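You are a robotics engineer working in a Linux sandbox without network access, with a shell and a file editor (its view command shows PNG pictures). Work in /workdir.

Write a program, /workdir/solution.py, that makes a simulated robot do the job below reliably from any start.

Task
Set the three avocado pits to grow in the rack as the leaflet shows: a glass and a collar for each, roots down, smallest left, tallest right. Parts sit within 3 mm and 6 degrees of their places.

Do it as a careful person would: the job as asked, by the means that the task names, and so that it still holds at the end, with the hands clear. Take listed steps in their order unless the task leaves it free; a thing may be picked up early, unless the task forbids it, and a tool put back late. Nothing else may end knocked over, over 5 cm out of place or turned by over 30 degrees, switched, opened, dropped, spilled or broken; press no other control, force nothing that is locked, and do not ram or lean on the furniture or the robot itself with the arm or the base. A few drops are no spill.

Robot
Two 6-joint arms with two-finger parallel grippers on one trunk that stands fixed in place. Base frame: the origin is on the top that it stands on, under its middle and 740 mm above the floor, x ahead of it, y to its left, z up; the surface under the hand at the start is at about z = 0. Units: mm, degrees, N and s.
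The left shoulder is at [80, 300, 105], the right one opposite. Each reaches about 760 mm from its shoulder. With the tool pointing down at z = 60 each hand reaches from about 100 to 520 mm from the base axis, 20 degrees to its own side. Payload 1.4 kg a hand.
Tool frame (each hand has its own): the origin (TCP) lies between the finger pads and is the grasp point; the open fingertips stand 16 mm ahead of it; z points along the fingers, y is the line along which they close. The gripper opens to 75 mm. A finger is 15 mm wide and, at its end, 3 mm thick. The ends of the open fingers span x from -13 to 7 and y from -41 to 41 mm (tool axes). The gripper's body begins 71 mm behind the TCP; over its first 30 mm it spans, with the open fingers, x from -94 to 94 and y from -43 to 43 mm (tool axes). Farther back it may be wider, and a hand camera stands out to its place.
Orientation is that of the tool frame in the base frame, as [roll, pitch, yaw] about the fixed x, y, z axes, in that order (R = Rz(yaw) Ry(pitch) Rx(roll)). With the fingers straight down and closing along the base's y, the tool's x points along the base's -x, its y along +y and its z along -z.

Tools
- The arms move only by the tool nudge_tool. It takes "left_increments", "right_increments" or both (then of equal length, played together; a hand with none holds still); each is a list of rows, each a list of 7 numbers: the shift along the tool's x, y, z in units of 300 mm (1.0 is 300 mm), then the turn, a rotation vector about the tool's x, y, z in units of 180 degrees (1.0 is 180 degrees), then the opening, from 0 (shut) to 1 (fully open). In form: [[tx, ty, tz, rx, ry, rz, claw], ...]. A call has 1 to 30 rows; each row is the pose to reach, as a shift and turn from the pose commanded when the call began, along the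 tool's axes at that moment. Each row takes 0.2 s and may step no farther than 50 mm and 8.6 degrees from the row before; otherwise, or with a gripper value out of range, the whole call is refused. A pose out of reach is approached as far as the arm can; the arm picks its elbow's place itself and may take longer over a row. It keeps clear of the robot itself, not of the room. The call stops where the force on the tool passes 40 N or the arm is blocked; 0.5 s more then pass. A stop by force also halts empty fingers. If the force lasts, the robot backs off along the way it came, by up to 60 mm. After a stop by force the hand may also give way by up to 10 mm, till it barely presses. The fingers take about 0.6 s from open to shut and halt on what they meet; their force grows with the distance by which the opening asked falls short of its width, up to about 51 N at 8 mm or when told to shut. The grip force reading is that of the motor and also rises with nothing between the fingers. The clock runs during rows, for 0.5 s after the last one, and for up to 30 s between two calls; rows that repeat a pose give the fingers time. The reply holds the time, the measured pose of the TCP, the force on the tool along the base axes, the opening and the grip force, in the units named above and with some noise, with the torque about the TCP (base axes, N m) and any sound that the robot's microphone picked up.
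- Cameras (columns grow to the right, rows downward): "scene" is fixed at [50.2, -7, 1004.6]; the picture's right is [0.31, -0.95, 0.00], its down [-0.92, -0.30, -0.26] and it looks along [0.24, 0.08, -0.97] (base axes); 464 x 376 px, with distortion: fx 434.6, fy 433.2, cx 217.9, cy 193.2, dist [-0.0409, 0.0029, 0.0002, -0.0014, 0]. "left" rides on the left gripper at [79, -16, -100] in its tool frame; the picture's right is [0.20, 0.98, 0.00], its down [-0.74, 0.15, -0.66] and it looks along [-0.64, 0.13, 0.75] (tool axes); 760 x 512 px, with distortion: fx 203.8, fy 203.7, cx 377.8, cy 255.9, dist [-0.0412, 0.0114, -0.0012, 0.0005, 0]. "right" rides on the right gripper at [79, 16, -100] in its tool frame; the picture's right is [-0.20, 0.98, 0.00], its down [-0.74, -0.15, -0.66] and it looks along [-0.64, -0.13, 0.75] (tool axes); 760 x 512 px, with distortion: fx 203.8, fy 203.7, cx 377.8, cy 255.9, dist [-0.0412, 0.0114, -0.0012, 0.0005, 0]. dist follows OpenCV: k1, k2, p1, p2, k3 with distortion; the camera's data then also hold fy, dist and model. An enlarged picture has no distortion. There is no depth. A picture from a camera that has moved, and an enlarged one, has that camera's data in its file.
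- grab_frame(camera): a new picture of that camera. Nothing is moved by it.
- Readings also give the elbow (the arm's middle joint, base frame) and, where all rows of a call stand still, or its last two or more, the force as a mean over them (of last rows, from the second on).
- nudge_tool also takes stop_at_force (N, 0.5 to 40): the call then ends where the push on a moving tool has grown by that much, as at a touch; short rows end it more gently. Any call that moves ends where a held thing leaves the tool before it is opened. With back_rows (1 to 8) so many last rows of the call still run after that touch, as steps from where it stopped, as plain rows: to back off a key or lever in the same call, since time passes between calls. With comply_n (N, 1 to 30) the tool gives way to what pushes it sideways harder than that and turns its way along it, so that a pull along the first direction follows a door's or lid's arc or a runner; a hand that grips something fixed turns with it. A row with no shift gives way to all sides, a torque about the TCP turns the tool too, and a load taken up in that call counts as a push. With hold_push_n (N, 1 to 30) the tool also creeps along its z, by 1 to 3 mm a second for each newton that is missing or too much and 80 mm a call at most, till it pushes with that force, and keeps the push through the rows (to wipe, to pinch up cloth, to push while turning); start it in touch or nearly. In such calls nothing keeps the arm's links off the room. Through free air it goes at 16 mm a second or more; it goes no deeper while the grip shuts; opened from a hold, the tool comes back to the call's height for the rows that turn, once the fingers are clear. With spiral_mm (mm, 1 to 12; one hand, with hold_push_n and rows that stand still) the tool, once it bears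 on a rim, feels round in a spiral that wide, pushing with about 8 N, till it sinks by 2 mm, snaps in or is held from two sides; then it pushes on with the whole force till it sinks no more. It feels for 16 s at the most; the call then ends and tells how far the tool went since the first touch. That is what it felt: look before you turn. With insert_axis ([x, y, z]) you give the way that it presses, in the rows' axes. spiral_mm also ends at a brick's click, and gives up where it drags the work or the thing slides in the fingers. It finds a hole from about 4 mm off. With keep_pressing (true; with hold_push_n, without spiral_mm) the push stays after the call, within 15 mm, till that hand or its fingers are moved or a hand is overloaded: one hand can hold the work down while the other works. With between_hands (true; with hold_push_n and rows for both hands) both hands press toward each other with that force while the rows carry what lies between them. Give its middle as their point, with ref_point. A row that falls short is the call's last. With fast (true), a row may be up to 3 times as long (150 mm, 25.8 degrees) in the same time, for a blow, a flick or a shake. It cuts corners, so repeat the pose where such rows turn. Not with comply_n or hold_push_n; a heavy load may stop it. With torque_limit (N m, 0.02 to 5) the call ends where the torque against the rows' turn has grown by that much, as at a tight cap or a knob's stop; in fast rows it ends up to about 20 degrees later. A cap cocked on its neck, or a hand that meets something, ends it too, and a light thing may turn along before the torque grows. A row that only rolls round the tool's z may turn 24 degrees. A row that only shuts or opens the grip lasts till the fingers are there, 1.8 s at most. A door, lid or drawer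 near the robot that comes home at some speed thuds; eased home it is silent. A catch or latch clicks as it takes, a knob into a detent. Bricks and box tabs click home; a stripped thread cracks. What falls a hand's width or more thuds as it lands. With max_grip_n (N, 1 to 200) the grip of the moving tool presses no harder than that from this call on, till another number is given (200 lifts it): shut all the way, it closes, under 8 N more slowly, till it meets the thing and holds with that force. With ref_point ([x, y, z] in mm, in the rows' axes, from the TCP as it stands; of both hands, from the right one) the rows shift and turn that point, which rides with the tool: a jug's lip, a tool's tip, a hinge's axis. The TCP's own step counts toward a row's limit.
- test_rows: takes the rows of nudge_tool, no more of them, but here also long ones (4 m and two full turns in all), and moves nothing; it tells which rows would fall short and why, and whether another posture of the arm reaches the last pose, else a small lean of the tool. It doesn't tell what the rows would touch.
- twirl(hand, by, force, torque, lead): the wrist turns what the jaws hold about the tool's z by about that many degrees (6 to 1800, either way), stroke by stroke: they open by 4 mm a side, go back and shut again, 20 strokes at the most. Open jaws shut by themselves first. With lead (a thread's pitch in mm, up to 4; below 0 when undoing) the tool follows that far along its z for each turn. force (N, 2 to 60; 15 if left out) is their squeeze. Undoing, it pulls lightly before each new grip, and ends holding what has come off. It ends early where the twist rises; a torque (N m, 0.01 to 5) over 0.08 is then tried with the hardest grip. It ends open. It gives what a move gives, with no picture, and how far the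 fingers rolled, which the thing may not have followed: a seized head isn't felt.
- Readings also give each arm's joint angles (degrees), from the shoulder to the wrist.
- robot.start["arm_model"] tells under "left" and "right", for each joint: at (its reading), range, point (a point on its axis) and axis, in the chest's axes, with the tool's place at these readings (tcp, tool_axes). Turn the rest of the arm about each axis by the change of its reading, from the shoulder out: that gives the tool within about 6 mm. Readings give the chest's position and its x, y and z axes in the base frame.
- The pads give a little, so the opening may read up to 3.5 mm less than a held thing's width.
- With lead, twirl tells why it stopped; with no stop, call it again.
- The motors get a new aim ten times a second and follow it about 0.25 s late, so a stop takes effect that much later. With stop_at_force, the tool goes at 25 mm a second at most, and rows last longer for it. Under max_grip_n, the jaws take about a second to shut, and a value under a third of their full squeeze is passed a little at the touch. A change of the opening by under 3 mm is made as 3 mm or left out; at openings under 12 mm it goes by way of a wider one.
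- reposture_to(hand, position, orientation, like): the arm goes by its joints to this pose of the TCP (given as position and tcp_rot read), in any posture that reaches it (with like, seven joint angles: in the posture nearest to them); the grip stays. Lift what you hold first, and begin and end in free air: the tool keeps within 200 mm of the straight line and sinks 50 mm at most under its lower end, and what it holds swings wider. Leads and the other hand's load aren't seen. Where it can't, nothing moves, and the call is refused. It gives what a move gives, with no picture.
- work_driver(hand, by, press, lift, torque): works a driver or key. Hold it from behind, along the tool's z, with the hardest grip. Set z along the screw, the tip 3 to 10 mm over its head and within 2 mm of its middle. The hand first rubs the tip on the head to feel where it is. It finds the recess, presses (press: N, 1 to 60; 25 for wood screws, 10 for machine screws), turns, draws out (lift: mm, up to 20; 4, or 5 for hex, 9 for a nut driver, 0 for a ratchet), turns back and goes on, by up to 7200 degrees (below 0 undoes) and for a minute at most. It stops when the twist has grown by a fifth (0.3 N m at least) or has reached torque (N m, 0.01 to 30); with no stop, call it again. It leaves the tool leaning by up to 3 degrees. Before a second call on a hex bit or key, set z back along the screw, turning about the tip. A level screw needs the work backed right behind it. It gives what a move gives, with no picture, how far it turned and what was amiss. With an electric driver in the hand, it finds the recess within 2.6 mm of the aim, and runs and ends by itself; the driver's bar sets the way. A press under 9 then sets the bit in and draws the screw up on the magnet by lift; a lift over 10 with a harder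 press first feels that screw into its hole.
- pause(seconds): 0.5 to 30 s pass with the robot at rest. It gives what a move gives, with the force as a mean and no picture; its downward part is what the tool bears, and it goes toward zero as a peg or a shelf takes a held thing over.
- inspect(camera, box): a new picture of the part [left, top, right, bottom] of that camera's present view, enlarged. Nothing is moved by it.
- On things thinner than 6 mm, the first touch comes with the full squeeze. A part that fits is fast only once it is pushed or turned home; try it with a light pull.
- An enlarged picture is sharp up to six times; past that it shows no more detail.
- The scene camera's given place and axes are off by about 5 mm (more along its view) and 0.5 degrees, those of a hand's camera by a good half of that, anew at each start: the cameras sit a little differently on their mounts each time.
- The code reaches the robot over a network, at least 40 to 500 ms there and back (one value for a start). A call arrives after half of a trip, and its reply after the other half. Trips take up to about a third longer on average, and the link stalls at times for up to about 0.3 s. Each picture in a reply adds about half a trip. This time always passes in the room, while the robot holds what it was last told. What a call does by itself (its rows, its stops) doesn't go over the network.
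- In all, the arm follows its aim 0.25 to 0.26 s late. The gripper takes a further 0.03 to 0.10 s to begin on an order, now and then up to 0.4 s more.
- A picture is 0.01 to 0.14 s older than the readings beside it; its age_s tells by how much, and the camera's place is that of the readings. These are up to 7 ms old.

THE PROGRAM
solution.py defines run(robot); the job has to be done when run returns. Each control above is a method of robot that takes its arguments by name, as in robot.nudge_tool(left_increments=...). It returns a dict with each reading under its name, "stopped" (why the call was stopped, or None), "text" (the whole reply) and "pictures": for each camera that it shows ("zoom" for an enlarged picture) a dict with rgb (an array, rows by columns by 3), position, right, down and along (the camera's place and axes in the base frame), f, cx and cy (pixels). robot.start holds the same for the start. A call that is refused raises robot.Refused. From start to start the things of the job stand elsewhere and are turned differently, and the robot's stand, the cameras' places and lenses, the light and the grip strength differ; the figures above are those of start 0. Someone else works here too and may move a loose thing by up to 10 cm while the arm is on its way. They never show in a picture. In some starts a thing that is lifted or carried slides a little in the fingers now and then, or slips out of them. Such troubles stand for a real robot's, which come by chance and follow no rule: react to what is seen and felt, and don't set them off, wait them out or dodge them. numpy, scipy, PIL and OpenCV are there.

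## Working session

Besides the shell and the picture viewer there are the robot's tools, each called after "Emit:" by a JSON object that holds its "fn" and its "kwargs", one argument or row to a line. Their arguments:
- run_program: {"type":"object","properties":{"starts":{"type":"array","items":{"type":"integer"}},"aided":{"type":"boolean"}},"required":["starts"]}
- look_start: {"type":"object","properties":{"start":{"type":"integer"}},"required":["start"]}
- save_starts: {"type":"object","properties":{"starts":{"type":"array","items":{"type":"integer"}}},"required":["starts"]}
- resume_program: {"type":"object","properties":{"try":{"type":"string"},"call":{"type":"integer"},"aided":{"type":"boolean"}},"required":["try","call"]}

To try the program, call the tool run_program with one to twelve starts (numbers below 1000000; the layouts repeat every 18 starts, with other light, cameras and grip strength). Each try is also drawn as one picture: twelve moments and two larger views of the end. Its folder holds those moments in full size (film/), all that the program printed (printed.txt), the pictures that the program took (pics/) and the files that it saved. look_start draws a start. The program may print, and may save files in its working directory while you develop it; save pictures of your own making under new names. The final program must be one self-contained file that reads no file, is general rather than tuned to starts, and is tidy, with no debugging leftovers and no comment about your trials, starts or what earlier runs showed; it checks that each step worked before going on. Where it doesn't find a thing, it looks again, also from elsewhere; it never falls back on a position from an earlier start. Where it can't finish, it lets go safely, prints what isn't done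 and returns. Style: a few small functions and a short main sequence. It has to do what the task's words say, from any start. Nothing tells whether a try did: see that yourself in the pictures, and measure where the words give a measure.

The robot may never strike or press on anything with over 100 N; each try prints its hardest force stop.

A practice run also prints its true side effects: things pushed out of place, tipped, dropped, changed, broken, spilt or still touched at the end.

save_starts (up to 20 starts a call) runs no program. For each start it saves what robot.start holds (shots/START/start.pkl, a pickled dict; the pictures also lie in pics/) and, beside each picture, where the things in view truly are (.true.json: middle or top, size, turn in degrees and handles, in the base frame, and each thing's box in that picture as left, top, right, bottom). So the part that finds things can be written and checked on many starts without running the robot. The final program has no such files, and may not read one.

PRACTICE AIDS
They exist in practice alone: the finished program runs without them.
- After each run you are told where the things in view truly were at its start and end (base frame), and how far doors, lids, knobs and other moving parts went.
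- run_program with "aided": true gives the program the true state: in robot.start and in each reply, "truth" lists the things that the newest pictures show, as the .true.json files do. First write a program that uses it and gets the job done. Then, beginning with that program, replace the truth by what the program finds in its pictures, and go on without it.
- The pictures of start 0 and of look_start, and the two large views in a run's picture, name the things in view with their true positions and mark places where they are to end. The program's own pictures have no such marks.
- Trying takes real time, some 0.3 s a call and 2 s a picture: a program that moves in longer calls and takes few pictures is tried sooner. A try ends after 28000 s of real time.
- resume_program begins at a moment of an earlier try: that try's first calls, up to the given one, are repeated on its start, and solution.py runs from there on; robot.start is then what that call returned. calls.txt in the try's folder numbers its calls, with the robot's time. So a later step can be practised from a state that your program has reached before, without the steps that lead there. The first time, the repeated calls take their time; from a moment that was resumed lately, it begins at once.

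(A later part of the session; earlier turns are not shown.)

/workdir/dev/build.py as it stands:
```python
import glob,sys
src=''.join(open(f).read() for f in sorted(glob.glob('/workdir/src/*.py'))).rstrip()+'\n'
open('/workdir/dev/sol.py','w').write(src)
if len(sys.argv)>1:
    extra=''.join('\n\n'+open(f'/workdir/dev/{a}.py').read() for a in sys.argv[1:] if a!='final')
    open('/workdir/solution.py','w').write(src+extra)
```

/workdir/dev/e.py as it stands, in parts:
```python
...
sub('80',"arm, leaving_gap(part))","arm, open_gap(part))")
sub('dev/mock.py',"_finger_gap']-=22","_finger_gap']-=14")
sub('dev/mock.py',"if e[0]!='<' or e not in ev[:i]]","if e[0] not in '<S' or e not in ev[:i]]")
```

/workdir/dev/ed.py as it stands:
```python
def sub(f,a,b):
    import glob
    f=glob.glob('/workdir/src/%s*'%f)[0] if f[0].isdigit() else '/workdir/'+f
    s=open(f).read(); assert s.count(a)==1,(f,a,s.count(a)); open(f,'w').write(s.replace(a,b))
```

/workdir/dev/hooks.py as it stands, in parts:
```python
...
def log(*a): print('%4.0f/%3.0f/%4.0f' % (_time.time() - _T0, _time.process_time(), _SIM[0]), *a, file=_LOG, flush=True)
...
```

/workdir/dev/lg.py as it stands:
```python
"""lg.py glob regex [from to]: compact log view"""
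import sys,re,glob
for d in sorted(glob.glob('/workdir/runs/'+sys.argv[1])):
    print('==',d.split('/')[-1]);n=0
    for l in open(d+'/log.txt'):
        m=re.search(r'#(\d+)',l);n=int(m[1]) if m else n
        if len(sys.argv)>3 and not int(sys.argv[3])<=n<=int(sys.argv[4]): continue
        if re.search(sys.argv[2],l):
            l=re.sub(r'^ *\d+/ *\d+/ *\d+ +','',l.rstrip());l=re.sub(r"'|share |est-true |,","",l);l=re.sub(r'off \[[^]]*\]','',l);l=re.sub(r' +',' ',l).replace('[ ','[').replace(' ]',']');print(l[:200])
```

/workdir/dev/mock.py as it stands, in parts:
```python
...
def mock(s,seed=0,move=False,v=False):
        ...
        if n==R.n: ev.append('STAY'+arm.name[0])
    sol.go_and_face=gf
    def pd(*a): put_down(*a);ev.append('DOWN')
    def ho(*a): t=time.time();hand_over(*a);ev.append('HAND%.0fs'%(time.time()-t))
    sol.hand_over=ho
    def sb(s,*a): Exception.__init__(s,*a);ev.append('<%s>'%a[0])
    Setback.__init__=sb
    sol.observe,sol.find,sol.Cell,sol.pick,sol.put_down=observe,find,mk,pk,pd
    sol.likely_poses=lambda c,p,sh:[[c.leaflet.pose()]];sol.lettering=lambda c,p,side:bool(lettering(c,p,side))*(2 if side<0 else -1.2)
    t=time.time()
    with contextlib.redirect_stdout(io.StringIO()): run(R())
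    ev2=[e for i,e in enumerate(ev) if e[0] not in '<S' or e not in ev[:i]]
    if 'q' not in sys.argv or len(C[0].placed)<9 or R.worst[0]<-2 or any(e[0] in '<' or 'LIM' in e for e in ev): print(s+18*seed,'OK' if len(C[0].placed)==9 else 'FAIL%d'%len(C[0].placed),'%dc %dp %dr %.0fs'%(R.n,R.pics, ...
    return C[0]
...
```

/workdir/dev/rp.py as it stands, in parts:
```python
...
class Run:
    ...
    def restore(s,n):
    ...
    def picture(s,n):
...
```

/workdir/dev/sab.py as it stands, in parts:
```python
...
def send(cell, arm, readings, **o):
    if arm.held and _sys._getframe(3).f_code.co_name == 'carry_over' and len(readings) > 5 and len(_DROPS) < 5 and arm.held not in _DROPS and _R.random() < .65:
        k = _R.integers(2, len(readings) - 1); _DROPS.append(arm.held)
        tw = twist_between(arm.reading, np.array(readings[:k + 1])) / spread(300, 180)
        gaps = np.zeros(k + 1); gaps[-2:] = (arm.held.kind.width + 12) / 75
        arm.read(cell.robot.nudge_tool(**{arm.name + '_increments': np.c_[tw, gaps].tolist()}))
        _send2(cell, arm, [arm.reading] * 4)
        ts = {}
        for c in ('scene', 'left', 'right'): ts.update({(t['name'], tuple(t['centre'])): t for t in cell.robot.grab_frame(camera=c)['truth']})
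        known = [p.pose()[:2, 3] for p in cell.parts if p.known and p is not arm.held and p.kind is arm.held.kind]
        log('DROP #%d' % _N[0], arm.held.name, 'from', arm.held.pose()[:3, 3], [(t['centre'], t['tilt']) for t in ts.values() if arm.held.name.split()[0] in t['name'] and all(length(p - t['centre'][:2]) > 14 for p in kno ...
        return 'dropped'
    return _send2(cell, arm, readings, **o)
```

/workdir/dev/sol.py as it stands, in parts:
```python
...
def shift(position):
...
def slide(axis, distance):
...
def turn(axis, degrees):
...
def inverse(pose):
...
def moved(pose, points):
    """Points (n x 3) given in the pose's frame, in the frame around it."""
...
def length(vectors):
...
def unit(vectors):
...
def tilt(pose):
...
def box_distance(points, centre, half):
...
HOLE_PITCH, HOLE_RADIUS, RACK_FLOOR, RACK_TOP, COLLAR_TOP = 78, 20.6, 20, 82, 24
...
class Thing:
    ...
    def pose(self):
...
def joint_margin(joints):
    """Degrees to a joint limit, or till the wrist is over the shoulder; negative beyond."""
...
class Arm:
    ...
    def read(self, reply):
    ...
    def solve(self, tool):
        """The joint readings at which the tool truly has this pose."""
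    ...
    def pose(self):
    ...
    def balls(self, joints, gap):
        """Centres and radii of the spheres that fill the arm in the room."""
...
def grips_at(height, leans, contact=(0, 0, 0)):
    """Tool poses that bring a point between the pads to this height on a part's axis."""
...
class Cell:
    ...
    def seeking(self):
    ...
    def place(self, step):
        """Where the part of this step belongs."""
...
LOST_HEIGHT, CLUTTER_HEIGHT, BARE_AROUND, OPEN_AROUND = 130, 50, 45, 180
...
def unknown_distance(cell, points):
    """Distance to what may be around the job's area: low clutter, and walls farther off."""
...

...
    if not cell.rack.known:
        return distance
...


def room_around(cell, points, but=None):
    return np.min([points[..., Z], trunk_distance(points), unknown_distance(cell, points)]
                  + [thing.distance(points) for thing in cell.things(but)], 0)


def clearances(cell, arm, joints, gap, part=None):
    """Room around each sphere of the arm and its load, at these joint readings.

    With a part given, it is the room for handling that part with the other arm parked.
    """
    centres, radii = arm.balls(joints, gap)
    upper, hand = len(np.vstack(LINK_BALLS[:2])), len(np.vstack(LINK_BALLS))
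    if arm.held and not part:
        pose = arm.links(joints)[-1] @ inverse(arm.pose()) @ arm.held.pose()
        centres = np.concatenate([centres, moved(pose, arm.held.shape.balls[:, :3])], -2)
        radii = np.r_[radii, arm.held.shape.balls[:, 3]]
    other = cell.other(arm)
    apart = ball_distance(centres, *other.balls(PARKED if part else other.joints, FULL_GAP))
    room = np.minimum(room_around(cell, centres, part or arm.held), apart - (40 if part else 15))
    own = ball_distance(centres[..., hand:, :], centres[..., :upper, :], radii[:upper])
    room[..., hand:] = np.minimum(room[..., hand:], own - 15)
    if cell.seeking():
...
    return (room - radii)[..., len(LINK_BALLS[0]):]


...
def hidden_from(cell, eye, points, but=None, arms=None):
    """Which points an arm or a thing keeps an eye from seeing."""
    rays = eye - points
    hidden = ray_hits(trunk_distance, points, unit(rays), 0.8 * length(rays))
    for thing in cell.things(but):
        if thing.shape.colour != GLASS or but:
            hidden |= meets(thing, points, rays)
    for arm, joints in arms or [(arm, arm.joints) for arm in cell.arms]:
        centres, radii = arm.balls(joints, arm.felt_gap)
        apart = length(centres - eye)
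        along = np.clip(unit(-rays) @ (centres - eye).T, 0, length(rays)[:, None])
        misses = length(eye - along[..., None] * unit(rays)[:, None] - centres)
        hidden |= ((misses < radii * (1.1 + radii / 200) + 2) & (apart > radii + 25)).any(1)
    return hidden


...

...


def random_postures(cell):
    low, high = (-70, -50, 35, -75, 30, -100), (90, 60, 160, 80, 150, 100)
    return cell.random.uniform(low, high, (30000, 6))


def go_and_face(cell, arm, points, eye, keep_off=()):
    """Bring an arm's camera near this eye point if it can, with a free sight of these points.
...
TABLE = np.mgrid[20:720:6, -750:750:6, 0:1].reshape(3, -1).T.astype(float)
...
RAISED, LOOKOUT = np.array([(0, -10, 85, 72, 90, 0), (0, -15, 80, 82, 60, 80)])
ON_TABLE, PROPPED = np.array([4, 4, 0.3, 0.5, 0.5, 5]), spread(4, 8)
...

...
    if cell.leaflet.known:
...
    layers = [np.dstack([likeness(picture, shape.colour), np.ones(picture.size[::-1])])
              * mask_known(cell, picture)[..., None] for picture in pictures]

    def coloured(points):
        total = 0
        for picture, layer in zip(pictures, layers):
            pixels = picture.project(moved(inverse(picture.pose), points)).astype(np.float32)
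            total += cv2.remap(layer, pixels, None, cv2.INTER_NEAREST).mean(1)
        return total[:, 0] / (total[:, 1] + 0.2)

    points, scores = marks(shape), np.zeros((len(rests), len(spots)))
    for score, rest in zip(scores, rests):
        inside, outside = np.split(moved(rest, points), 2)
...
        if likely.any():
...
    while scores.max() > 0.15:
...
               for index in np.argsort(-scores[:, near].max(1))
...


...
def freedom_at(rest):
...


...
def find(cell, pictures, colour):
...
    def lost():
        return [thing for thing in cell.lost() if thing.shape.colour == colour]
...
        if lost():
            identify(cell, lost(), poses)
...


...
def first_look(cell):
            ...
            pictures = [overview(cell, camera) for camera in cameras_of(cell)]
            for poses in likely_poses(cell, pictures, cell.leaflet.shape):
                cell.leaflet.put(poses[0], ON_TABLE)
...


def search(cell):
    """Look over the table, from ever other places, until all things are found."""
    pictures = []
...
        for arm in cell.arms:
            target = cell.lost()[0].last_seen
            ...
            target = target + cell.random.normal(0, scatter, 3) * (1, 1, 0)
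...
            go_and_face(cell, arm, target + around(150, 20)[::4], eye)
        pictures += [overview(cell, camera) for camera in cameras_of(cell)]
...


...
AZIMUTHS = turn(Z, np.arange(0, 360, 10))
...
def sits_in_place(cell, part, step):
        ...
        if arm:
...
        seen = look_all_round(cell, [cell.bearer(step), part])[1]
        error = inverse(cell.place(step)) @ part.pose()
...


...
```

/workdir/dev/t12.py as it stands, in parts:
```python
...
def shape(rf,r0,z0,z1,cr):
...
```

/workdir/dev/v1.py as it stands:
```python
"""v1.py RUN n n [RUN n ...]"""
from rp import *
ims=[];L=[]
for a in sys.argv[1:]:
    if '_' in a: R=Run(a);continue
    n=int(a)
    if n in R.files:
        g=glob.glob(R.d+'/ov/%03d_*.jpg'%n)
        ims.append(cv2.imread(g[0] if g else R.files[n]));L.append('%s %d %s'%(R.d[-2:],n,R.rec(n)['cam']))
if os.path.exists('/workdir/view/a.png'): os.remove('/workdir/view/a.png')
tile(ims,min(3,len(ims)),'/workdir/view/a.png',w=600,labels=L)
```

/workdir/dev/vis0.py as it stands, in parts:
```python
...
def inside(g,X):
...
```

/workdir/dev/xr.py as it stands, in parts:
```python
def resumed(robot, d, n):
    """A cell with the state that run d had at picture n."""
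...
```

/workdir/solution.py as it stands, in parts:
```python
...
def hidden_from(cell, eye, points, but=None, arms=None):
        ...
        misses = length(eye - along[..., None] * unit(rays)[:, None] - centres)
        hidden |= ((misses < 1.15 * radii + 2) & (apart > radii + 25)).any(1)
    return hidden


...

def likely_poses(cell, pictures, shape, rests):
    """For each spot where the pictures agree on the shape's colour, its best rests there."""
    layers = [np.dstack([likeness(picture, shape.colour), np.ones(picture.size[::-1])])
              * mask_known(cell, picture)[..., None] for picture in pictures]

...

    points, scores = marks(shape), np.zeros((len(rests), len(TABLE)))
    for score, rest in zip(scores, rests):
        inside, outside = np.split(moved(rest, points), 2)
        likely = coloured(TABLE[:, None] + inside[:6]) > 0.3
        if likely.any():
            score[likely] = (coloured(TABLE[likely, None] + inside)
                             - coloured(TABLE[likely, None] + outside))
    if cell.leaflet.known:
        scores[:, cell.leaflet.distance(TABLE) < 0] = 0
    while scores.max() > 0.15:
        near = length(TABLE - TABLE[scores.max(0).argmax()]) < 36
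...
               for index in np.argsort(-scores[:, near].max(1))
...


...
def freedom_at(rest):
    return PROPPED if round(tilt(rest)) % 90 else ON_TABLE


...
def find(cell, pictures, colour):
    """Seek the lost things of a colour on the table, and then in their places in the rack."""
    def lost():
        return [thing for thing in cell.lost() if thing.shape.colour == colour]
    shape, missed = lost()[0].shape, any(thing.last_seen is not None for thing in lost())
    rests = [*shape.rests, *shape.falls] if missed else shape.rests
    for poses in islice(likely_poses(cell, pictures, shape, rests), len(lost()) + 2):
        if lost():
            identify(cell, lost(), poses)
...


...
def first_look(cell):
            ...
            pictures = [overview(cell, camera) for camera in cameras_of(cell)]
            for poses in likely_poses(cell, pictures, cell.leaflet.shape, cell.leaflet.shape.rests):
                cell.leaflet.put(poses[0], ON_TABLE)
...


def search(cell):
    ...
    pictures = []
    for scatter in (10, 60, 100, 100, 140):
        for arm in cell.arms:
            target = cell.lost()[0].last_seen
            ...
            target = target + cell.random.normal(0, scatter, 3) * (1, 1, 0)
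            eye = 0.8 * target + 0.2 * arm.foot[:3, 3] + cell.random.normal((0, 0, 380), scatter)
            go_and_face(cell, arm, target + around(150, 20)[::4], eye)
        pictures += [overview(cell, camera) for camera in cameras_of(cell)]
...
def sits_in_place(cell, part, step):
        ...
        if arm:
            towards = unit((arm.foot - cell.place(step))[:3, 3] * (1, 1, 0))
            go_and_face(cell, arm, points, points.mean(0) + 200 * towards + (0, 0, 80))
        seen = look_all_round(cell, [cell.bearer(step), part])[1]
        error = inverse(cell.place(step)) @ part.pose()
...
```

```bash
cd /workdir/dev && cat > /tmp/e5.py <<'E'
from ed import sub
sub('50','''    if cell.seeking():
        room[..., upper:] = np.minimum(room[..., upper:], centres[..., upper:, Z] - LOST_HEIGHT)
''','''    if cell.seeking():
        lost = lost_distance(cell, centres[..., upper:, :])
        room[..., upper:] = np.minimum(room[..., upper:], lost)
''')
sub('50','''    With a part given, it is the room for handling that part with the other arm parked.
    A thing that is being sought may stand anywhere.
''','''    With a part given, it is the room for handling that part with the other arm parked.
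''')
sub('50','''def room_around(cell, points, but=None):''','''def lost_distance(cell, points):
    """Distance to where a lost thing may stand: anywhere on the table or on the rack."""
    distance = points[..., Z] - LOST_HEIGHT
    if not cell.rack.known:
        return distance
    from_rack = moved(inverse(cell.rack.pose()), points)
    return np.minimum(distance, box_distance(from_rack, (0, 0, 100), (130, 45, LOST_HEIGHT)))


def room_around(cell, points, but=None):''')
sub('60','''(misses < 1.15 * radii + 2)''','''(misses < radii * (1.1 + radii / 200) + 2)''')
sub('70','''RAISED, LOOKOUT =''','''ON_RACK = np.mgrid[-126:127:6, -30:31:6, RACK_TOP:111:14].reshape(3, -1).T
RAISED, LOOKOUT =''')
sub('70','''def likely_poses(cell, pictures, shape, rests):
    """For each spot where the pictures agree on the shape's colour, its best rests there."""
''','''def likely_poses(cell, pictures, shape, fallen=False):
    """For each spot where the pictures agree on the shape's colour, its best poses there."""
    rests, spots = shape.rests, TABLE
    if fallen and cell.rack.known:
        rests, spots = [*rests, *shape.falls], np.vstack([spots, moved(cell.rack.pose(), ON_RACK)])
    if cell.leaflet.known:
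        spots = spots[cell.leaflet.distance(spots) > 0]
''')
sub('70','''np.zeros((len(rests), len(TABLE)))''','''np.zeros((len(rests), len(spots)))''')
sub('70','''        likely = coloured(TABLE[:, None] + inside[:6]) > 0.3
        if likely.any():
            score[likely] = (coloured(TABLE[likely, None] + inside)
                             - coloured(TABLE[likely, None] + outside))
    if cell.leaflet.known:
        scores[:, cell.leaflet.distance(TABLE) < 0] = 0
    while scores.max() > 0.15:
        near = length(TABLE - TABLE[scores.max(0).argmax()]) < 36
        yield [shift(TABLE[np.argmax(score * near)]) @ rests[index]''','''        likely = coloured(spots[:, None] + inside[:6]) > 0.3
        if likely.any():
            score[likely] = (coloured(spots[likely, None] + inside)
                             - coloured(spots[likely, None] + outside))
    while scores.max() > 0.15:
        near = length(spots - spots[scores.max(0).argmax()]) < 36
        yield [shift(spots[np.argmax(score * near)]) @ rests[index]''')
sub('70','''    return PROPPED if round(tilt(rest)) % 90 else ON_TABLE''','''    return PROPPED if round(tilt(rest)) % 90 or rest[Z, 3] > 91 else ON_TABLE''')
sub('70','''    shape, missed = lost()[0].shape, any(thing.last_seen is not None for thing in lost())
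    rests = [*shape.rests, *shape.falls] if missed else shape.rests
    for poses in islice(likely_poses(cell, pictures, shape, rests), len(lost()) + 2):
''','''    fallen = any(thing.last_seen is not None for thing in lost())
    for poses in islice(likely_poses(cell, pictures, lost()[0].shape, fallen), len(lost()) + 2):
''')
sub('70','''cell.leaflet.shape, cell.leaflet.shape.rests):''','''cell.leaflet.shape):''')
sub('70','''    """Seek the lost things of a colour on the table, and then in their places in the rack."""''',
'''    """Seek the lost things of a colour where it shows, and then in their places in the rack."""''')
sub('70','''    for scatter in (10, 60, 100, 100, 140):
''','''    for scatter, slant in ((10, 10), (40, 50), (80, 10), (100, 50), (100, 10), (140, 10)):
''')
sub('70','''            eye = 0.8 * target + 0.2 * arm.foot[:3, 3] + cell.random.normal((0, 0, 380), scatter)
''','''            eye = cell.random.normal(viewpoint(arm, target, 380, slant), scatter)
''')
sub('60','''def random_postures(cell):''','''def viewpoint(arm, target, distance, slant):
    """The point so far over a target, on a line that slants toward the arm's foot."""
    x, y = arm.foot[:2, 3] - target[:2]
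    return target + distance * (turn(Z, np.degrees(np.arctan2(y, x))) @ turn(Y, slant))[:3, Z]


def random_postures(cell):''')
sub('80','''            towards = unit((arm.foot - cell.place(step))[:3, 3] * (1, 1, 0))
            go_and_face(cell, arm, points, points.mean(0) + 200 * towards + (0, 0, 80))
''','''            go_and_face(cell, arm, points, viewpoint(arm, points.mean(0), 215, 68))
''')
sub('dev/mock.py','lambda c,p,sh,r:','lambda c,p,sh:')
E
PYTHONPATH=. python3 /tmp/e5.py; python3 build.py; cat > d8.py <<'E'
from rp import *
import re,time
R=Run('028_start40');c=R.cell;P=[]
for n in R.ns:
    if 170<n<178:
        r=R.restore(n)
        if 'dist' in r['data']: p=R.picture(n);p.arm_balls=[a.balls(a.joints,a.felt_gap) for a in c.arms];P.append(p)
t=time.time()
for poses in islice(likely_poses(c,P,c.parts[0].shape,True),3): print(len(P),len(poses),[(moved(p,[(0,0,45)])[0].round(),round(tilt(p))) for p in poses[:4]])
print(time.time()-t)
rows=[]
for d in sorted(glob.glob('/workdir/runs/028*'))+sorted(glob.glob('/workdir/runs/022*')):
    R=Run(os.path.basename(d));c=R.cell
    for l in open(d+'/log.txt'):
        m=re.search(r'CHECK #(\d+) (\w+) pit .*tilt ([\d.]+)/(\d+)',l)
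        if m:
            n=min([k for k in R.ns if k>int(m[1])]);R.restore(n);p=[p for p in c.parts if p.name.startswith(m[2])][0]
            rows.append((m[2],float(m[3]),int(m[4]),np.sqrt(c.estimate.covariance.diagonal()[p.block[3:5]].sum())))
for k in ('split','budding','leafy'): print(k,' '.join('%.1f/%d/%.1f'%r[1:] for r in rows if r[0]==k))
E
python3 d8.py
```

```text
3 5 [(array([399., -42., 116.]), 90), (array([405., -48., 102.]), 90), (array([399., -42., 116.]), 110), (array([393., -36., 116.]), 110)]
3 10 [(array([345., -52., 116.]), 110), (array([368., -59., 102.]), 90), (array([363., -46., 141.]), 180), (array([368., -59., 102.]), 90)]
3 9 [(array([428., -72.,  34.]), 110), (array([410., -90.,  45.]), 180), (array([434., -84.,  34.]), 110), (array([404., -84.,  45.]), 0)]
2.7318038940429688
split 2.9/1/1.4 0.2/0/1.7 0.4/2/1.8 0.7/1/1.7 1.7/2/2.0 1.2/1/1.6 0.5/1/1.8 1.5/1/1.7 1.6/1/1.9 2.3/2/1.7 3.1/0/1.6 3.4/1/1.8 1.4/2/1.7 1.3/1/1.5 1.4/1/1.7 2.3/1/1.8
budding 1.3/2/0.5 2.1/2/0.5 0.7/1/0.5 0.3/1/0.5 1.1/1/0.5 1.7/2/0.5 0.1/1/0.5 1.3/2/0.5 0.5/1/0.5 0.8/1/0.5 0.3/1/0.4 1.4/2/0.5 1.0/1/0.5 1.1/1/0.5
leafy 8.0/8/0.4 2.0/3/1.2 5.7/6/0.4 0.4/0/0.8 0.7/1/0.4 1.1/1/0.4 1.5/2/0.3 1.0/1/0.5 0.6/1/0.4 0.3/1/0.4 0.9/1/0.5 1.9/3/0.5 1.1/2/0.5 1.1/1/0.4 1.4/1/0.4 0.8/1/0.4 0.3/1/0.5
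```

```bash
cd /workdir/dev && python3 - <<'E'
from ed import sub
sub('80','tilt(error) + 1.5 * doubt < 6','tilt(error) + doubt < 5')
E
cat > x5.py <<'E'
_run2 = run
def run(robot):
    global Cell
    cell = resumed(robot, RUN, STATE)
    for a in cell.arms: a.read(robot.start)
    for t in cell.lost(): t.last_seen = np.array(SEEN, float)
    Cell = lambda r: cell
    _run2(robot)
E
echo "RUN, STATE, SEEN = '028_start40', '171', (310, -42, 0)
_Cell.open_steps = lambda self: [s for s in range(3) if s not in self.placed]" > x5a.py; python3 build.py hooks xr x5a x5; sed -n 169,172p ../runs/028_start40/calls.txt | cut -c1-100
```

```text
169 190.6 s nudge_tool
170 196.9 s nudge_tool
171 197.0 s inspect
172 197.4 s grab_frame
```

Emit:
{"fn": "resume_program", "kwargs": {
  "try": "028_start40",
  "call": 170,
  "aided": true
}}

```text
start 40: the program ran to its end; ended at 405 s after 176 calls; force stops 0; side effects: none; picture: runs/029_start40/film.png
truly, at the start (base frame, mm): sprouting rack middle [306.0, -38.0, 41.0], turned -3.0 degrees; tall glass middle [350.0, 98.0, 45.0], turned -37.0 degrees; pit collar middle [244.0, 81.0, 12.0], turned -127.0 degrees; tall glass middle [455.0, 86.0, 45.0], turned -85.0 degrees; pit collar middle [144.0, 157.0, 12.0], turned 160.0 degrees; tall glass middle [438.0, 241.0, 45.0], turned -17.0 degrees; pit collar middle [236.0, 210.0, 12.0], turned 50.0 degrees; split avocado pit middle [472.0, -175.0, 17.0], turned 37.0 degrees; budding avocado pit middle [252.0, -279.0, 17.0], turned 29.0 degrees; leafy avocado pit middle [419.0, -338.0, 17.0], turned 63.0 degrees; red cup middle [342.0, 324.0, 23.0], turned -90.0 degrees; cup lid middle [432.0, 320.0, 11.0], turned -90.0 degrees; purple cup middle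 [432.0, 413.0, 23.0], turned -90.0 degrees; white cup middle [342.0, 413.0, 23.0], turned -90.0 degrees; cup lid middle [252.0, 316.0, 11.0], turned -90.0 degrees; cup lid middle [252.0, 409.0, 11.0], turned -90.0 degrees
truly, at the end (base frame, mm): sprouting rack middle [306.0, -38.0, 41.0], turned -3.0 degrees; tall glass middle [307.0, -38.0, 65.0], turned 52.0 degrees; tall glass middle [384.0, -41.0, 65.0], turned -76.0 degrees; tall glass middle [227.0, -34.0, 65.0], turned -77.0 degrees; pit collar middle [236.0, 210.0, 12.0], turned 50.0 degrees; split avocado pit middle [472.0, -175.0, 17.0], turned 37.0 degrees; budding avocado pit middle [252.0, -279.0, 17.0], turned 29.0 degrees; leafy avocado pit middle [419.0, -338.0, 17.0], turned 63.0 degrees; red cup middle [342.0, 324.0, 23.0], turned -90.0 degrees
All parts are in place.
```

```bash
cd /workdir/dev && python3 lg.py '029*' 'IDENT|PICK|MEET|END|SETB' | cut -c1-120; sed 's/k = _R.integers(2, len(readings) - 1)/k = _R.integers(int(.6 * len(readings)), len(readings))/; s/_R.random() < .65/_R.random() < (.75 if arm.held.is_pit else .35)/; s/len(_DROPS) < 5/len(_DROPS) < 7/' sab.py > sab2.py; python3 build.py hooks sab2
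```

```text
== 029_start40
IDENT #10 [382.5 -87.3] 9 [-117.] rejected glass
IDENT #12 [406.9 -108.6] 5 [-175.] rejected glass
IDENT #14 [381.4 -72.8] 11 [162.] glass tilt 91
PICK #28 right glass lean 65 [343.7 -32. 103.4]
PICK #66 right glass lean 40 [399. -167.7 0.]
PICK #114 left glass lean 130 [470.3 53.4 20.3]
MEET #129 left [46.5 -11.2 101.7 7.6 65.5 -23.4] lean 40
END [(tall 0) (tall 0) (tall 0)]
```

Emit:
{"fn": "run_program", "kwargs": {
  "starts": [2,6,8,10,11,12],
  "aided": true
}}

```text
start 2: the program ran to its end; ended at 1067 s after 746 calls; force stops 0; side effects: none; picture: runs/030_start2/film.png
truly, at the start (base frame, mm): sprouting rack middle [372.0, 8.0, 41.0], turned 94.0 degrees; tall glass middle [280.0, 220.0, 45.0], turned -12.0 degrees; pit collar middle [173.0, 91.0, 12.0], turned 27.0 degrees; tall glass middle [374.0, 227.0, 45.0], turned 119.0 degrees; pit collar middle [227.0, 316.0, 12.0], turned 156.0 degrees; tall glass middle [397.0, 302.0, 45.0], turned -77.0 degrees; pit collar middle [321.0, 303.0, 12.0], turned 80.0 degrees; split avocado pit middle [280.0, -197.0, 17.0], turned 36.0 degrees; budding avocado pit middle [153.0, -185.0, 17.0], turned 47.0 degrees; leafy avocado pit middle [449.0, -238.0, 17.0], turned 29.0 degrees; red cup middle [342.0, 424.0, 23.0], turned -90.0 degrees; cup lid middle [432.0, 420.0, 11.0], turned -90.0 degrees; cup lid middle [252.0, 416.0, 11.0], turned -90.0 degrees; purple cup middle [432.0, 513.0, 23.0], turned -90.0 degrees; white cup middle [342.0, 513.0, 23.0], turned -90.0 degrees; pit nursery leaflet middle [591.0, 89.0, 133.0], turned -92.0 degrees
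truly, at the end (base frame, mm): sprouting rack middle [372.0, 8.0, 41.0], turned 94.0 degrees; tall glass middle [377.0, -70.0, 65.0], turned -22.0 degrees; pit collar middle [366.0, 86.0, 113.0], turned -66.0 degrees; tall glass middle [371.0, 8.0, 65.0], turned 114.0 degrees; pit collar middle [372.0, 8.0, 113.0], turned 150.0 degrees; tall glass middle [366.0, 86.0, 65.0], turned -16.0 degrees; pit collar middle [377.0, -71.0, 113.0], turned -28.0 degrees; split avocado pit middle [377.0, -70.0, 120.0], turned -8.0 degrees; budding avocado pit middle [372.0, 8.0, 123.0], turned -113.0 degrees; leafy avocado pit middle [366.0, 86.0, 141.0], turned 19.0 degrees
Setback: the left arm fell short: dropped.
Setback: the left arm fell short: dropped.
Setback: no grip takes the glass to its place.
Setback: no grip takes the glass to its place.
Setback: the right arm fell short: dropped.
Setback: the right arm fell short: dropped.
Setback: the right arm fell short: dropped.
Setback: the right arm fell short: dropped.
All parts are in place.

start 6: the program ran to its end; ended at 984 s after 561 calls; force stops 0; side effects: none; picture: runs/030_start6/film.png
truly, at the start (base frame, mm): sprouting rack middle [370.0, -61.0, 41.0], turned 174.0 degrees; tall glass middle [333.0, 102.0, 45.0], turned 161.0 degrees; pit collar middle [224.0, 155.0, 12.0], turned -42.0 degrees; tall glass middle [457.0, 151.0, 45.0], turned -132.0 degrees; pit collar middle [323.0, 181.0, 12.0], turned -100.0 degrees; tall glass middle [496.0, 293.0, 45.0], turned 92.0 degrees; pit collar middle [420.0, 246.0, 12.0], turned -37.0 degrees; split avocado pit middle [275.0, -231.0, 17.0], turned 16.0 degrees; budding avocado pit middle [184.0, -212.0, 17.0], turned 22.0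 degrees; leafy avocado pit middle [452.0, -225.0, 17.0], turned 53.0 degrees; red cup middle [342.0, 424.0, 23.0], turned -90.0 degrees; cup lid middle [432.0, 420.0, 11.0], turned -90.0 degrees; cup lid middle [252.0, 416.0, 11.0], turned -90.0 degrees; purple cup middle [432.0, 513.0, 23.0], turned -90.0 degrees; white cup middle [342.0, 513.0, 23.0], turned -90.0 degrees; cup lid middle [252.0, 509.0, 11.0], turned -90.0 degrees
truly, at the end (base frame, mm): sprouting rack middle [370.0, -61.0, 41.0], turned 174.0 degrees; tall glass middle [448.0, -68.0, 65.0], turned 139.0 degrees; pit collar middle [370.0, -61.0, 113.0], turned -37.0 degrees; tall glass middle [369.0, -61.0, 65.0], turned -159.0 degrees; pit collar middle [292.0, -54.0, 113.0], turned -100.0 degrees; tall glass middle [293.0, -54.0, 65.0], turned 47.0 degrees; pit collar middle [510.0, 3.0, 12.0], turned 8.0 degrees; split avocado pit middle [275.0, -231.0, 17.0], turned 16.0 degrees; budding avocado pit middle [184.0, -212.0, 17.0], turned 22.0 degrees; leafy avocado pit middle [452.0, -225.0, 17.0], turned 53.0 degrees
Setback: the left arm fell short: dropped.
Setback: the right arm fell short: dropped.
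Setback: no grip takes the collar to its place.
Setback: no grip takes the collar to its place.
Setback: no grip takes the collar to its place.
Setback: no grip takes the collar to its place.
Setback: the collar isn't where it was.
Setback: no grip takes the collar to its place.
Setback: no grip takes the collar to its place.
Setback: no grip takes the collar to its place.
Setback: no grip takes the collar to its place.
Setback: no grip takes the collar to its place.
Setback: no grip takes the collar to its place.
Setback: no grip takes the collar to its place.
Not in place: collar, split pit, budding pit, leafy pit

start 8: the program ran to its end; ended at 1117 s after 870 calls; force stops 0; side effects: none; picture: runs/030_start8/film.png
truly, at the start (base frame, mm): sprouting rack middle [262.0, 7.0, 41.0], turned -177.0 degrees; tall glass middle [447.0, 207.0, 45.0], turned 89.0 degrees; pit collar middle [250.0, 130.0, 12.0], turned -41.0 degrees; tall glass middle [351.0, 167.0, 45.0], turned 83.0 degrees; pit collar middle [232.0, 311.0, 12.0], turned -43.0 degrees; tall glass middle [448.0, 289.0, 45.0], turned 46.0 degrees; pit collar middle [329.0, 270.0, 12.0], turned 108.0 degrees; split avocado pit middle [299.0, -233.0, 17.0], turned 40.0 degrees; budding avocado pit middle [205.0, -235.0, 17.0], turned -13.0 degrees; leafy avocado pit middle [419.0, -255.0, 17.0], turned 28.0 degrees; cup lid middle [432.0, 420.0, 11.0], turned -90.0 degrees; red cup middle [342.0, 424.0, 23.0], turned -90.0 degrees; cup lid middle [252.0, 416.0, 11.0], turned -90.0 degrees; purple cup middle [432.0, 513.0, 23.0], turned -90.0 degrees; white cup middle [342.0, 513.0, 23.0], turned -90.0 degrees; cup lid middle [252.0, 509.0, 11.0], turned -90.0 degrees
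truly, at the end (base frame, mm): sprouting rack middle [262.0, 7.0, 41.0], turned -177.0 degrees; tall glass middle [261.0, 7.0, 65.0], turned -30.0 degrees; pit collar middle [341.0, 9.0, 113.0], turned 27.0 degrees; tall glass middle [184.0, 3.0, 65.0], turned 35.0 degrees; pit collar middle [184.0, 3.0, 113.0], turned -32.0 degrees; tall glass middle [340.0, 10.0, 65.0], turned -13.0 degrees; pit collar middle [261.0, 7.0, 113.0], turned 141.0 degrees; split avocado pit middle [341.0, 10.0, 120.0], turned -117.0 degrees; budding avocado pit middle [261.0, 7.0, 123.0], turned 175.0 degrees; leafy avocado pit middle [184.0, 3.0, 141.0], turned 96.0 degrees
Setback: the left arm fell short: dropped.
Setback: the left arm fell short: dropped.
Setback: the glass is the other way round.
Setback: the left arm fell short: dropped.
Setback: the right arm fell short: dropped.
Setback: the right arm fell short: dropped.
Setback: the right arm fell short: dropped.
Setback: the leafy pit doesn't sit in its place.
All parts are in place.

start 10: the program ran to its end; ended at 889 s after 611 calls; force stops 0; side effects: none; picture: runs/030_start10/film.png
truly, at the start (base frame, mm): sprouting rack middle [289.0, 98.0, 41.0], turned -169.0 degrees; tall glass middle [390.0, 235.0, 45.0], turned -58.0 degrees; pit collar middle [232.0, 244.0, 12.0], turned -132.0 degrees; tall glass middle [473.0, 149.0, 45.0], turned -152.0 degrees; pit collar middle [208.0, 331.0, 12.0], turned 93.0 degrees; tall glass middle [472.0, 215.0, 45.0], turned 90.0 degrees; pit collar middle [317.0, 263.0, 12.0], turned -91.0 degrees; split avocado pit middle [214.0, -225.0, 17.0], turned 8.0 degrees; budding avocado pit middle [131.0, -87.0, 17.0], turned -5.0 degrees;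 leafy avocado pit middle [423.0, -112.0, 17.0], turned 56.0 degrees; red cup middle [342.0, 424.0, 23.0], turned -90.0 degrees; cup lid middle [432.0, 420.0, 11.0], turned -90.0 degrees; cup lid middle [252.0, 416.0, 11.0], turned -90.0 degrees; purple cup middle [432.0, 513.0, 23.0], turned -90.0 degrees; white cup middle [342.0, 513.0, 23.0], turned -90.0 degrees; cup lid middle [252.0, 509.0, 11.0], turned -90.0 degrees
truly, at the end (base frame, mm): sprouting rack middle [289.0, 98.0, 41.0], turned -169.0 degrees; tall glass middle [366.0, 113.0, 65.0], turned -90.0 degrees; pit collar middle [289.0, 98.0, 113.0], turned -90.0 degrees; pit collar middle [214.0, 82.0, 113.0], turned 4.0 degrees; pit collar middle [366.0, 113.0, 113.0], turned -159.0 degrees; split avocado pit middle [366.0, 113.0, 120.0], turned -82.0 degrees; budding avocado pit middle [289.0, 99.0, 123.0], turned 45.0 degrees; leafy avocado pit middle [213.0, 82.0, 141.0], turned -35.0 degrees
Setback: the left arm fell short: dropped.
Setback: the right arm fell short: dropped.
Setback: the leafy pit isn't where it was.
Setback: the right arm fell short: dropped.
Setback: the right arm fell short: dropped.
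All parts are in place.

start 11: the program ran to its end; ended at 881 s after 629 calls; force stops 0; side effects: none; picture: runs/030_start11/film.png
truly, at the start (base frame, mm): sprouting rack middle [257.0, 57.0, 41.0], turned -159.0 degrees; tall glass middle [303.0, 250.0, 45.0], turned -152.0 degrees; pit collar middle [153.0, 226.0, 12.0], turned 162.0 degrees; tall glass middle [400.0, 194.0, 45.0], turned -89.0 degrees; pit collar middle [219.0, 324.0, 12.0], turned 175.0 degrees; tall glass middle [493.0, 296.0, 45.0], turned 125.0 degrees; pit collar middle [386.0, 308.0, 12.0], turned -15.0 degrees; split avocado pit middle [261.0, -241.0, 17.0], turned 14.0 degrees; budding avocado pit middle [148.0, -199.0, 17.0], turned 43.0 degrees; leafy avocado pit middle [449.0, -109.0, 17.0], turned 39.0 degrees; red cup middle [342.0, 424.0, 23.0], turned -90.0 degrees; cup lid middle [432.0, 420.0, 11.0], turned -90.0 degrees; cup lid middle [252.0, 416.0, 11.0], turned -90.0 degrees; purple cup middle [432.0, 513.0, 23.0], turned -90.0 degrees; white cup middle [342.0, 513.0, 23.0], turned -90.0 degrees; cup lid middle [252.0, 509.0, 11.0], turned -90.0 degrees
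truly, at the end (base frame, mm): sprouting rack middle [257.0, 57.0, 41.0], turned -159.0 degrees; tall glass middle [185.0, 29.0, 65.0], turned -178.0 degrees; pit collar middle [715.0, 374.0, 12.0], turned 84.0 degrees; tall glass middle [258.0, 57.0, 65.0], turned -132.0 degrees; pit collar middle [258.0, 57.0, 113.0], turned 88.0 degrees; tall glass middle [331.0, 85.0, 65.0], turned 74.0 degrees; pit collar middle [330.0, 85.0, 113.0], turned -118.0 degrees; budding avocado pit middle [148.0, -199.0, 17.0], turned 43.0 degrees; leafy avocado pit middle [438.0, -101.0, 18.0], turned 105.0 degrees
Setback: the left arm fell short: dropped.
Setback: the leafy pit isn't where it was.
Setback: the left arm fell short: dropped.
Setback: the left arm fell short: stopped in row 6 (left hand): the held thing left the tool; the commanded pose is now the measured one.
Setback: the right arm fell short: dropped.
Setback: no grip takes the collar to its place.
Setback: no grip takes the collar to its place.
Setback: no grip takes the collar to its place.
Setback: no grip takes the collar to its place.
Setback: no grip takes the collar to its place.
Setback: no grip takes the collar to its place.
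Not in place: collar, split pit, budding pit, leafy pit

start 12: the program ran to its end; ended at 2227 s after 1333 calls; force stops 0; side effects: none; picture: runs/030_start12/film.png
truly, at the start (base frame, mm): sprouting rack middle [328.0, 22.0, 41.0], turned 163.0 degrees; tall glass middle [366.0, 198.0, 45.0], turned 25.0 degrees; pit collar middle [127.0, 140.0, 12.0], turned -133.0 degrees; tall glass middle [437.0, 231.0, 45.0], turned 46.0 degrees; pit collar middle [221.0, 184.0, 12.0], turned -17.0 degrees; tall glass middle [493.0, 338.0, 45.0], turned -104.0 degrees; pit collar middle [314.0, 331.0, 12.0], turned -112.0 degrees; split avocado pit middle [342.0, -154.0, 17.0], turned 49.0 degrees; budding avocado pit middle [172.0, -146.0, 17.0], turned 22.0 degrees; leafy avocado pit middle [423.0, -241.0, 17.0], turned 51.0 degrees; red cup middle [342.0, 424.0, 23.0], turned -90.0 degrees; cup lid middle [432.0, 420.0, 11.0], turned -90.0 degrees; cup lid middle [252.0, 416.0, 11.0], turned -90.0 degrees; purple cup middle [432.0, 513.0, 23.0], turned -90.0 degrees; white cup middle [342.0, 513.0, 23.0], turned -90.0 degrees; cup lid middle [252.0, 509.0, 11.0], turned -90.0 degrees
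truly, at the end (base frame, mm): sprouting rack middle [328.0, 22.0, 41.0], turned 163.0 degrees; tall glass middle [328.0, 21.0, 65.0], turned -44.0 degrees; pit collar middle [402.0, -1.0, 113.0], turned 157.0 degrees; tall glass middle [253.0, 45.0, 65.0], turned 13.0 degrees; pit collar middle [253.0, 44.0, 113.0], turned 147.0 degrees; tall glass middle [403.0, -1.0, 65.0], turned -161.0 degrees; pit collar middle [329.0, 22.0, 113.0], turned -8.0 degrees; split avocado pit middle [406.0, -277.0, 18.0], turned -71.0 degrees; budding avocado pit middle [172.0, -146.0, 17.0], turned 22.0 degrees; leafy avocado pit middle [465.0, -313.0, 18.0], turned -55.0 degrees
Setback: the left arm fell short: dropped.
Setback: the collar isn't where it was.
Setback: the left arm fell short: dropped.
Setback: the collar isn't to be seen.
Setback: the right arm fell short: dropped.
Setback: the leafy pit isn't where it was.
Setback: the leafy pit isn't to be seen.
Setback: the leafy pit isn't to be seen.
Setback: the leafy pit isn't to be seen.
Setback: the leafy pit isn't to be seen.
Setback: the leafy pit isn't to be seen.
Setback: the leafy pit isn't to be seen.
Not in place: split pit, budding pit, leafy pit
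```

```bash
cd /workdir/dev; python3 lg.py '030*' 'DROP|CRASH' | sed 's/from \[[^]]*\]//' | cut -c1-90 | paste -sd' ' | sed 's/==/\n==/g; s/DROP //g; s/\.0//g'; python3 lg.py '030_start12' 'SETB|IDENT.*tilt' 100 700 | cut -c1-110;  python3 lg.py '030_start12' 'IDENT' 100 700 | awk 'NR%5==1' | cut -c1-90 | head -24; python3 lg.py '030_start6' 'IDENT.*tilt' 100 700 | cut -c1-110 | head -4
```

```text
== 030_start10 #65 glass  [([378 133 127] 0)] #357 split pit  [([322 26 24] 118)] #463 budding pit  [([458 -75 18] 90)] #550 leafy pit  [([406 -55 18] 90)] 
== 030_start11 #119 glass  [([435 22 20] 90)] #296 collar  [([362 123 94] 0)] #511 collar  [([715 374 12] 0)] 
== 030_start12 #203 collar  [] #267 collar  [([330 123 14] 10)] #636 split pit  [([406 -277 18] 90)] 
== 030_start2 #140 glass  [([376 8 102] 90)] #175 glass  [([376 8 102] 90) ([441 34 20] 90)] #370 collar  [([291 -8 12] 0)] #507 split pit  [([478 -151 17] 90)] #603 budding pit  [([151 -215 18] 90)] #678 leafy pit  [([383 -251 18] 90)] 
== 030_start6 #188 collar  [([510 3 12] 0)] #267 collar  [([323 37 12] 0)] 
== 030_start8 #79 glass  [([305 151 20] 90)] #114 glass  [] #373 collar  [([368 111 12] 0)] #580 split pit  [([380 -157 18] 90)] #681 budding pit  [([288 -169 18] 90)] #758 leafy pit  [([196 114 18] 93)]
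== 030_start12
SETBACK #203 the left arm fell short: dropped
SETBACK #203 the collar isnt in the fingers
SETBACK #204 no free path for the left arm
IDENT #215 [362. 167.1] 36 [146.] collar tilt 180
SETBACK #225 the collar isnt where it was
IDENT #238 [225.6 309.5] 33 [217.] collar tilt 0
SETBACK #267 the left arm fell short: dropped
SETBACK #267 the collar isnt in the fingers
SETBACK #268 no free path for the left arm
SETBACK #268 no free path for the left arm
SETBACK #268 no free path for the left arm
SETBACK #268 no free path for the left arm
SETBACK #268 no free path for the left arm
SETBACK #268 no free path for the left arm
SETBACK #284 no free path for the left arm
SETBACK #284 no free path for the left arm
SETBACK #284 no free path for the left arm
SETBACK #284 no free path for the left arm
SETBACK #303 no free path for the left arm
SETBACK #303 no free path for the left arm
SETBACK #303 no free path for the left arm
SETBACK #303 no free path for the left arm
SETBACK #322 no free path for the left arm
SETBACK #322 no free path for the left arm
SETBACK #322 no free path for the left arm
SETBACK #322 no free path for the left arm
SETBACK #340 no free path for the left arm
SETBACK #340 no free path for the left arm
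SETBACK #340 no free path for the left arm
SETBACK #340 no free path for the left arm
SETBACK #359 no free path for the left arm
SETBACK #359 no free path for the left arm
SETBACK #359 no free path for the left arm
SETBACK #359 no free path for the left arm
SETBACK #378 the collar isnt to be seen
SETBACK #378 no free path for the left arm
SETBACK #379 no free path for the left arm
SETBACK #379 no free path for the left arm
SETBACK #379 no free path for the left arm
SETBACK #379 no free path for the left arm
SETBACK #379 no free path for the left arm
SETBACK #394 no free path for the left arm
SETBACK #394 no free path for the left arm
SETBACK #394 no free path for the left arm
SETBACK #394 no free path for the left arm
SETBACK #409 no free path for the left arm
SETBACK #409 no free path for the left arm
SETBACK #409 no free path for the left arm
SETBACK #409 no free path for the left arm
SETBACK #427 no free path for the left arm
SETBACK #427 no free path for the left arm
SETBACK #427 no free path for the left arm
SETBACK #427 no free path for the left arm
IDENT #440 [326. 153.8] 18 [43.] collar tilt 0
SETBACK #636 the right arm fell short: dropped
SETBACK #636 the split pit isnt in the fingers
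IDENT #648 [470. -294.] 68 [96.] split pit tilt 110
SETBACK #654 the leafy pit isnt where it was
== 030_start12
IDENT #279 [280.5 79.] 3 [0.] rejected collar
IDENT #295 [221.5 685.1] 3 [-94.] rejected collar
IDENT #312 [326. 143.1] 43 [0.] rejected collar
IDENT #322 [250.5 53.6] 1 [-41.] rejected collar
IDENT #338 [325.3 31.5] 1 [-269.] rejected collar
IDENT #355 [400.1 9.3] 1 [-325.] rejected collar
IDENT #372 [356. 132.] 1 [0.] rejected collar
IDENT #388 [280.4 78.9] 3 [0.] rejected collar
IDENT #402 [332. 120.9] 42 [0.] rejected collar
IDENT #409 [250.5 53.6] 1 [-35.] rejected collar
IDENT #425 [325.3 31.4] 1 [-252.] rejected collar
IDENT #648 [470. -294.] 68 [96.] split pit tilt 110
IDENT #673 [325.4 31.2] 1 [-73.] rejected leafy pit
IDENT #691 [400.2 9.1] 1 [-234.] rejected leafy pit
== 030_start6
IDENT #198 [483.6 18.] 24 [134.] collar tilt 0
IDENT #279 [314.9 36.] 41 [244.] collar tilt 0
IDENT #332 [506. 27.8] 21 [224.] collar tilt 0
```

```bash
cd /workdir/dev && cat > d9.py <<'E'
from rp import *
for d,n,xy in [('030_start6',332,(510,3)),('030_start11',None,(715,374))]:
    R=Run(d);c=R.cell
    for m in [k for k in R.ns if k>(n or 530)]:
        R.restore(m);g=[p for p in c.parts[3:6] if p.known and length(p.pose()[:2,3]-xy)<30]
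        if g: break
    g=g[0];c.setbacks=7;print(d,m,g.pose()[:3,3],tilt(g.pose()),'leaflet',c.leaflet.distance(g.pose()[None,:3,3]),c.rack.distance(g.pose()[None,:3,3]))
    for a in c.arms:
      for lean in (-20,0,16,32,40,46):
        T=g.pose()@AZIMUTHS@grips_at(18,[lean],(-2,0,4))[0]
        q=a.solve(np.array([T,T@slide(Z,-65),slide(Z,60)@T]));mg=joint_margin(q).min(0);ok=np.flatnonzero(mg>1.5)
        if not len(ok): continue
        room=clearances(c,a,q[:,ok],68,g).min(0);i=room.min(1).argmax();b=room[i].argmin()
        cs,rs=a.balls(q[0,ok[i]],68);p=cs[b+2]
        print(a.name,lean,len(ok),'room %.0f'%room[i,b],'ball',b,rs[b+2],p.round(),'rack %.0f leaf %.0f unk %.0f'%(c.rack.distance(p[None])[0],c.leaflet.distance(p[None])[0],unknown_distance(c,p[None])[0]))
E
python3 d9.py; python3 v1.py 030_start6 197 331 332
```

```text
030_start6 333 [511.1    5.17  -0.1 ] 0.09397773708959155 leaflet [19.72] [31.4]
left 32 11 room -7 ball 20 1.6 [543.  22.  10.] rack 61 leaf -5 unk 40
left 40 13 room -5 ball 23 2.2 [493. -27.  17.] rack -2 leaf 41 unk 90
left 46 13 room -5 ball 17 1.6 [495. -28.  12.] rack -3 leaf 37 unk 88
right 32 8 room -11 ball 15 1.6 [544.  -8.   5.] rack 42 leaf -9 unk 39
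right 40 11 room -7 ball 48 8.5 [503. -37.  71.] rack 1 leaf 59 unk 80
right 46 12 room -6 ball 27 3.2 [493. -28.  15.] rack -3 leaf 40 unk 90
030_start11 540 [716.04 377.12  -0.  ] 0.08961791022408358 leaflet [148.83] [421.23]
```

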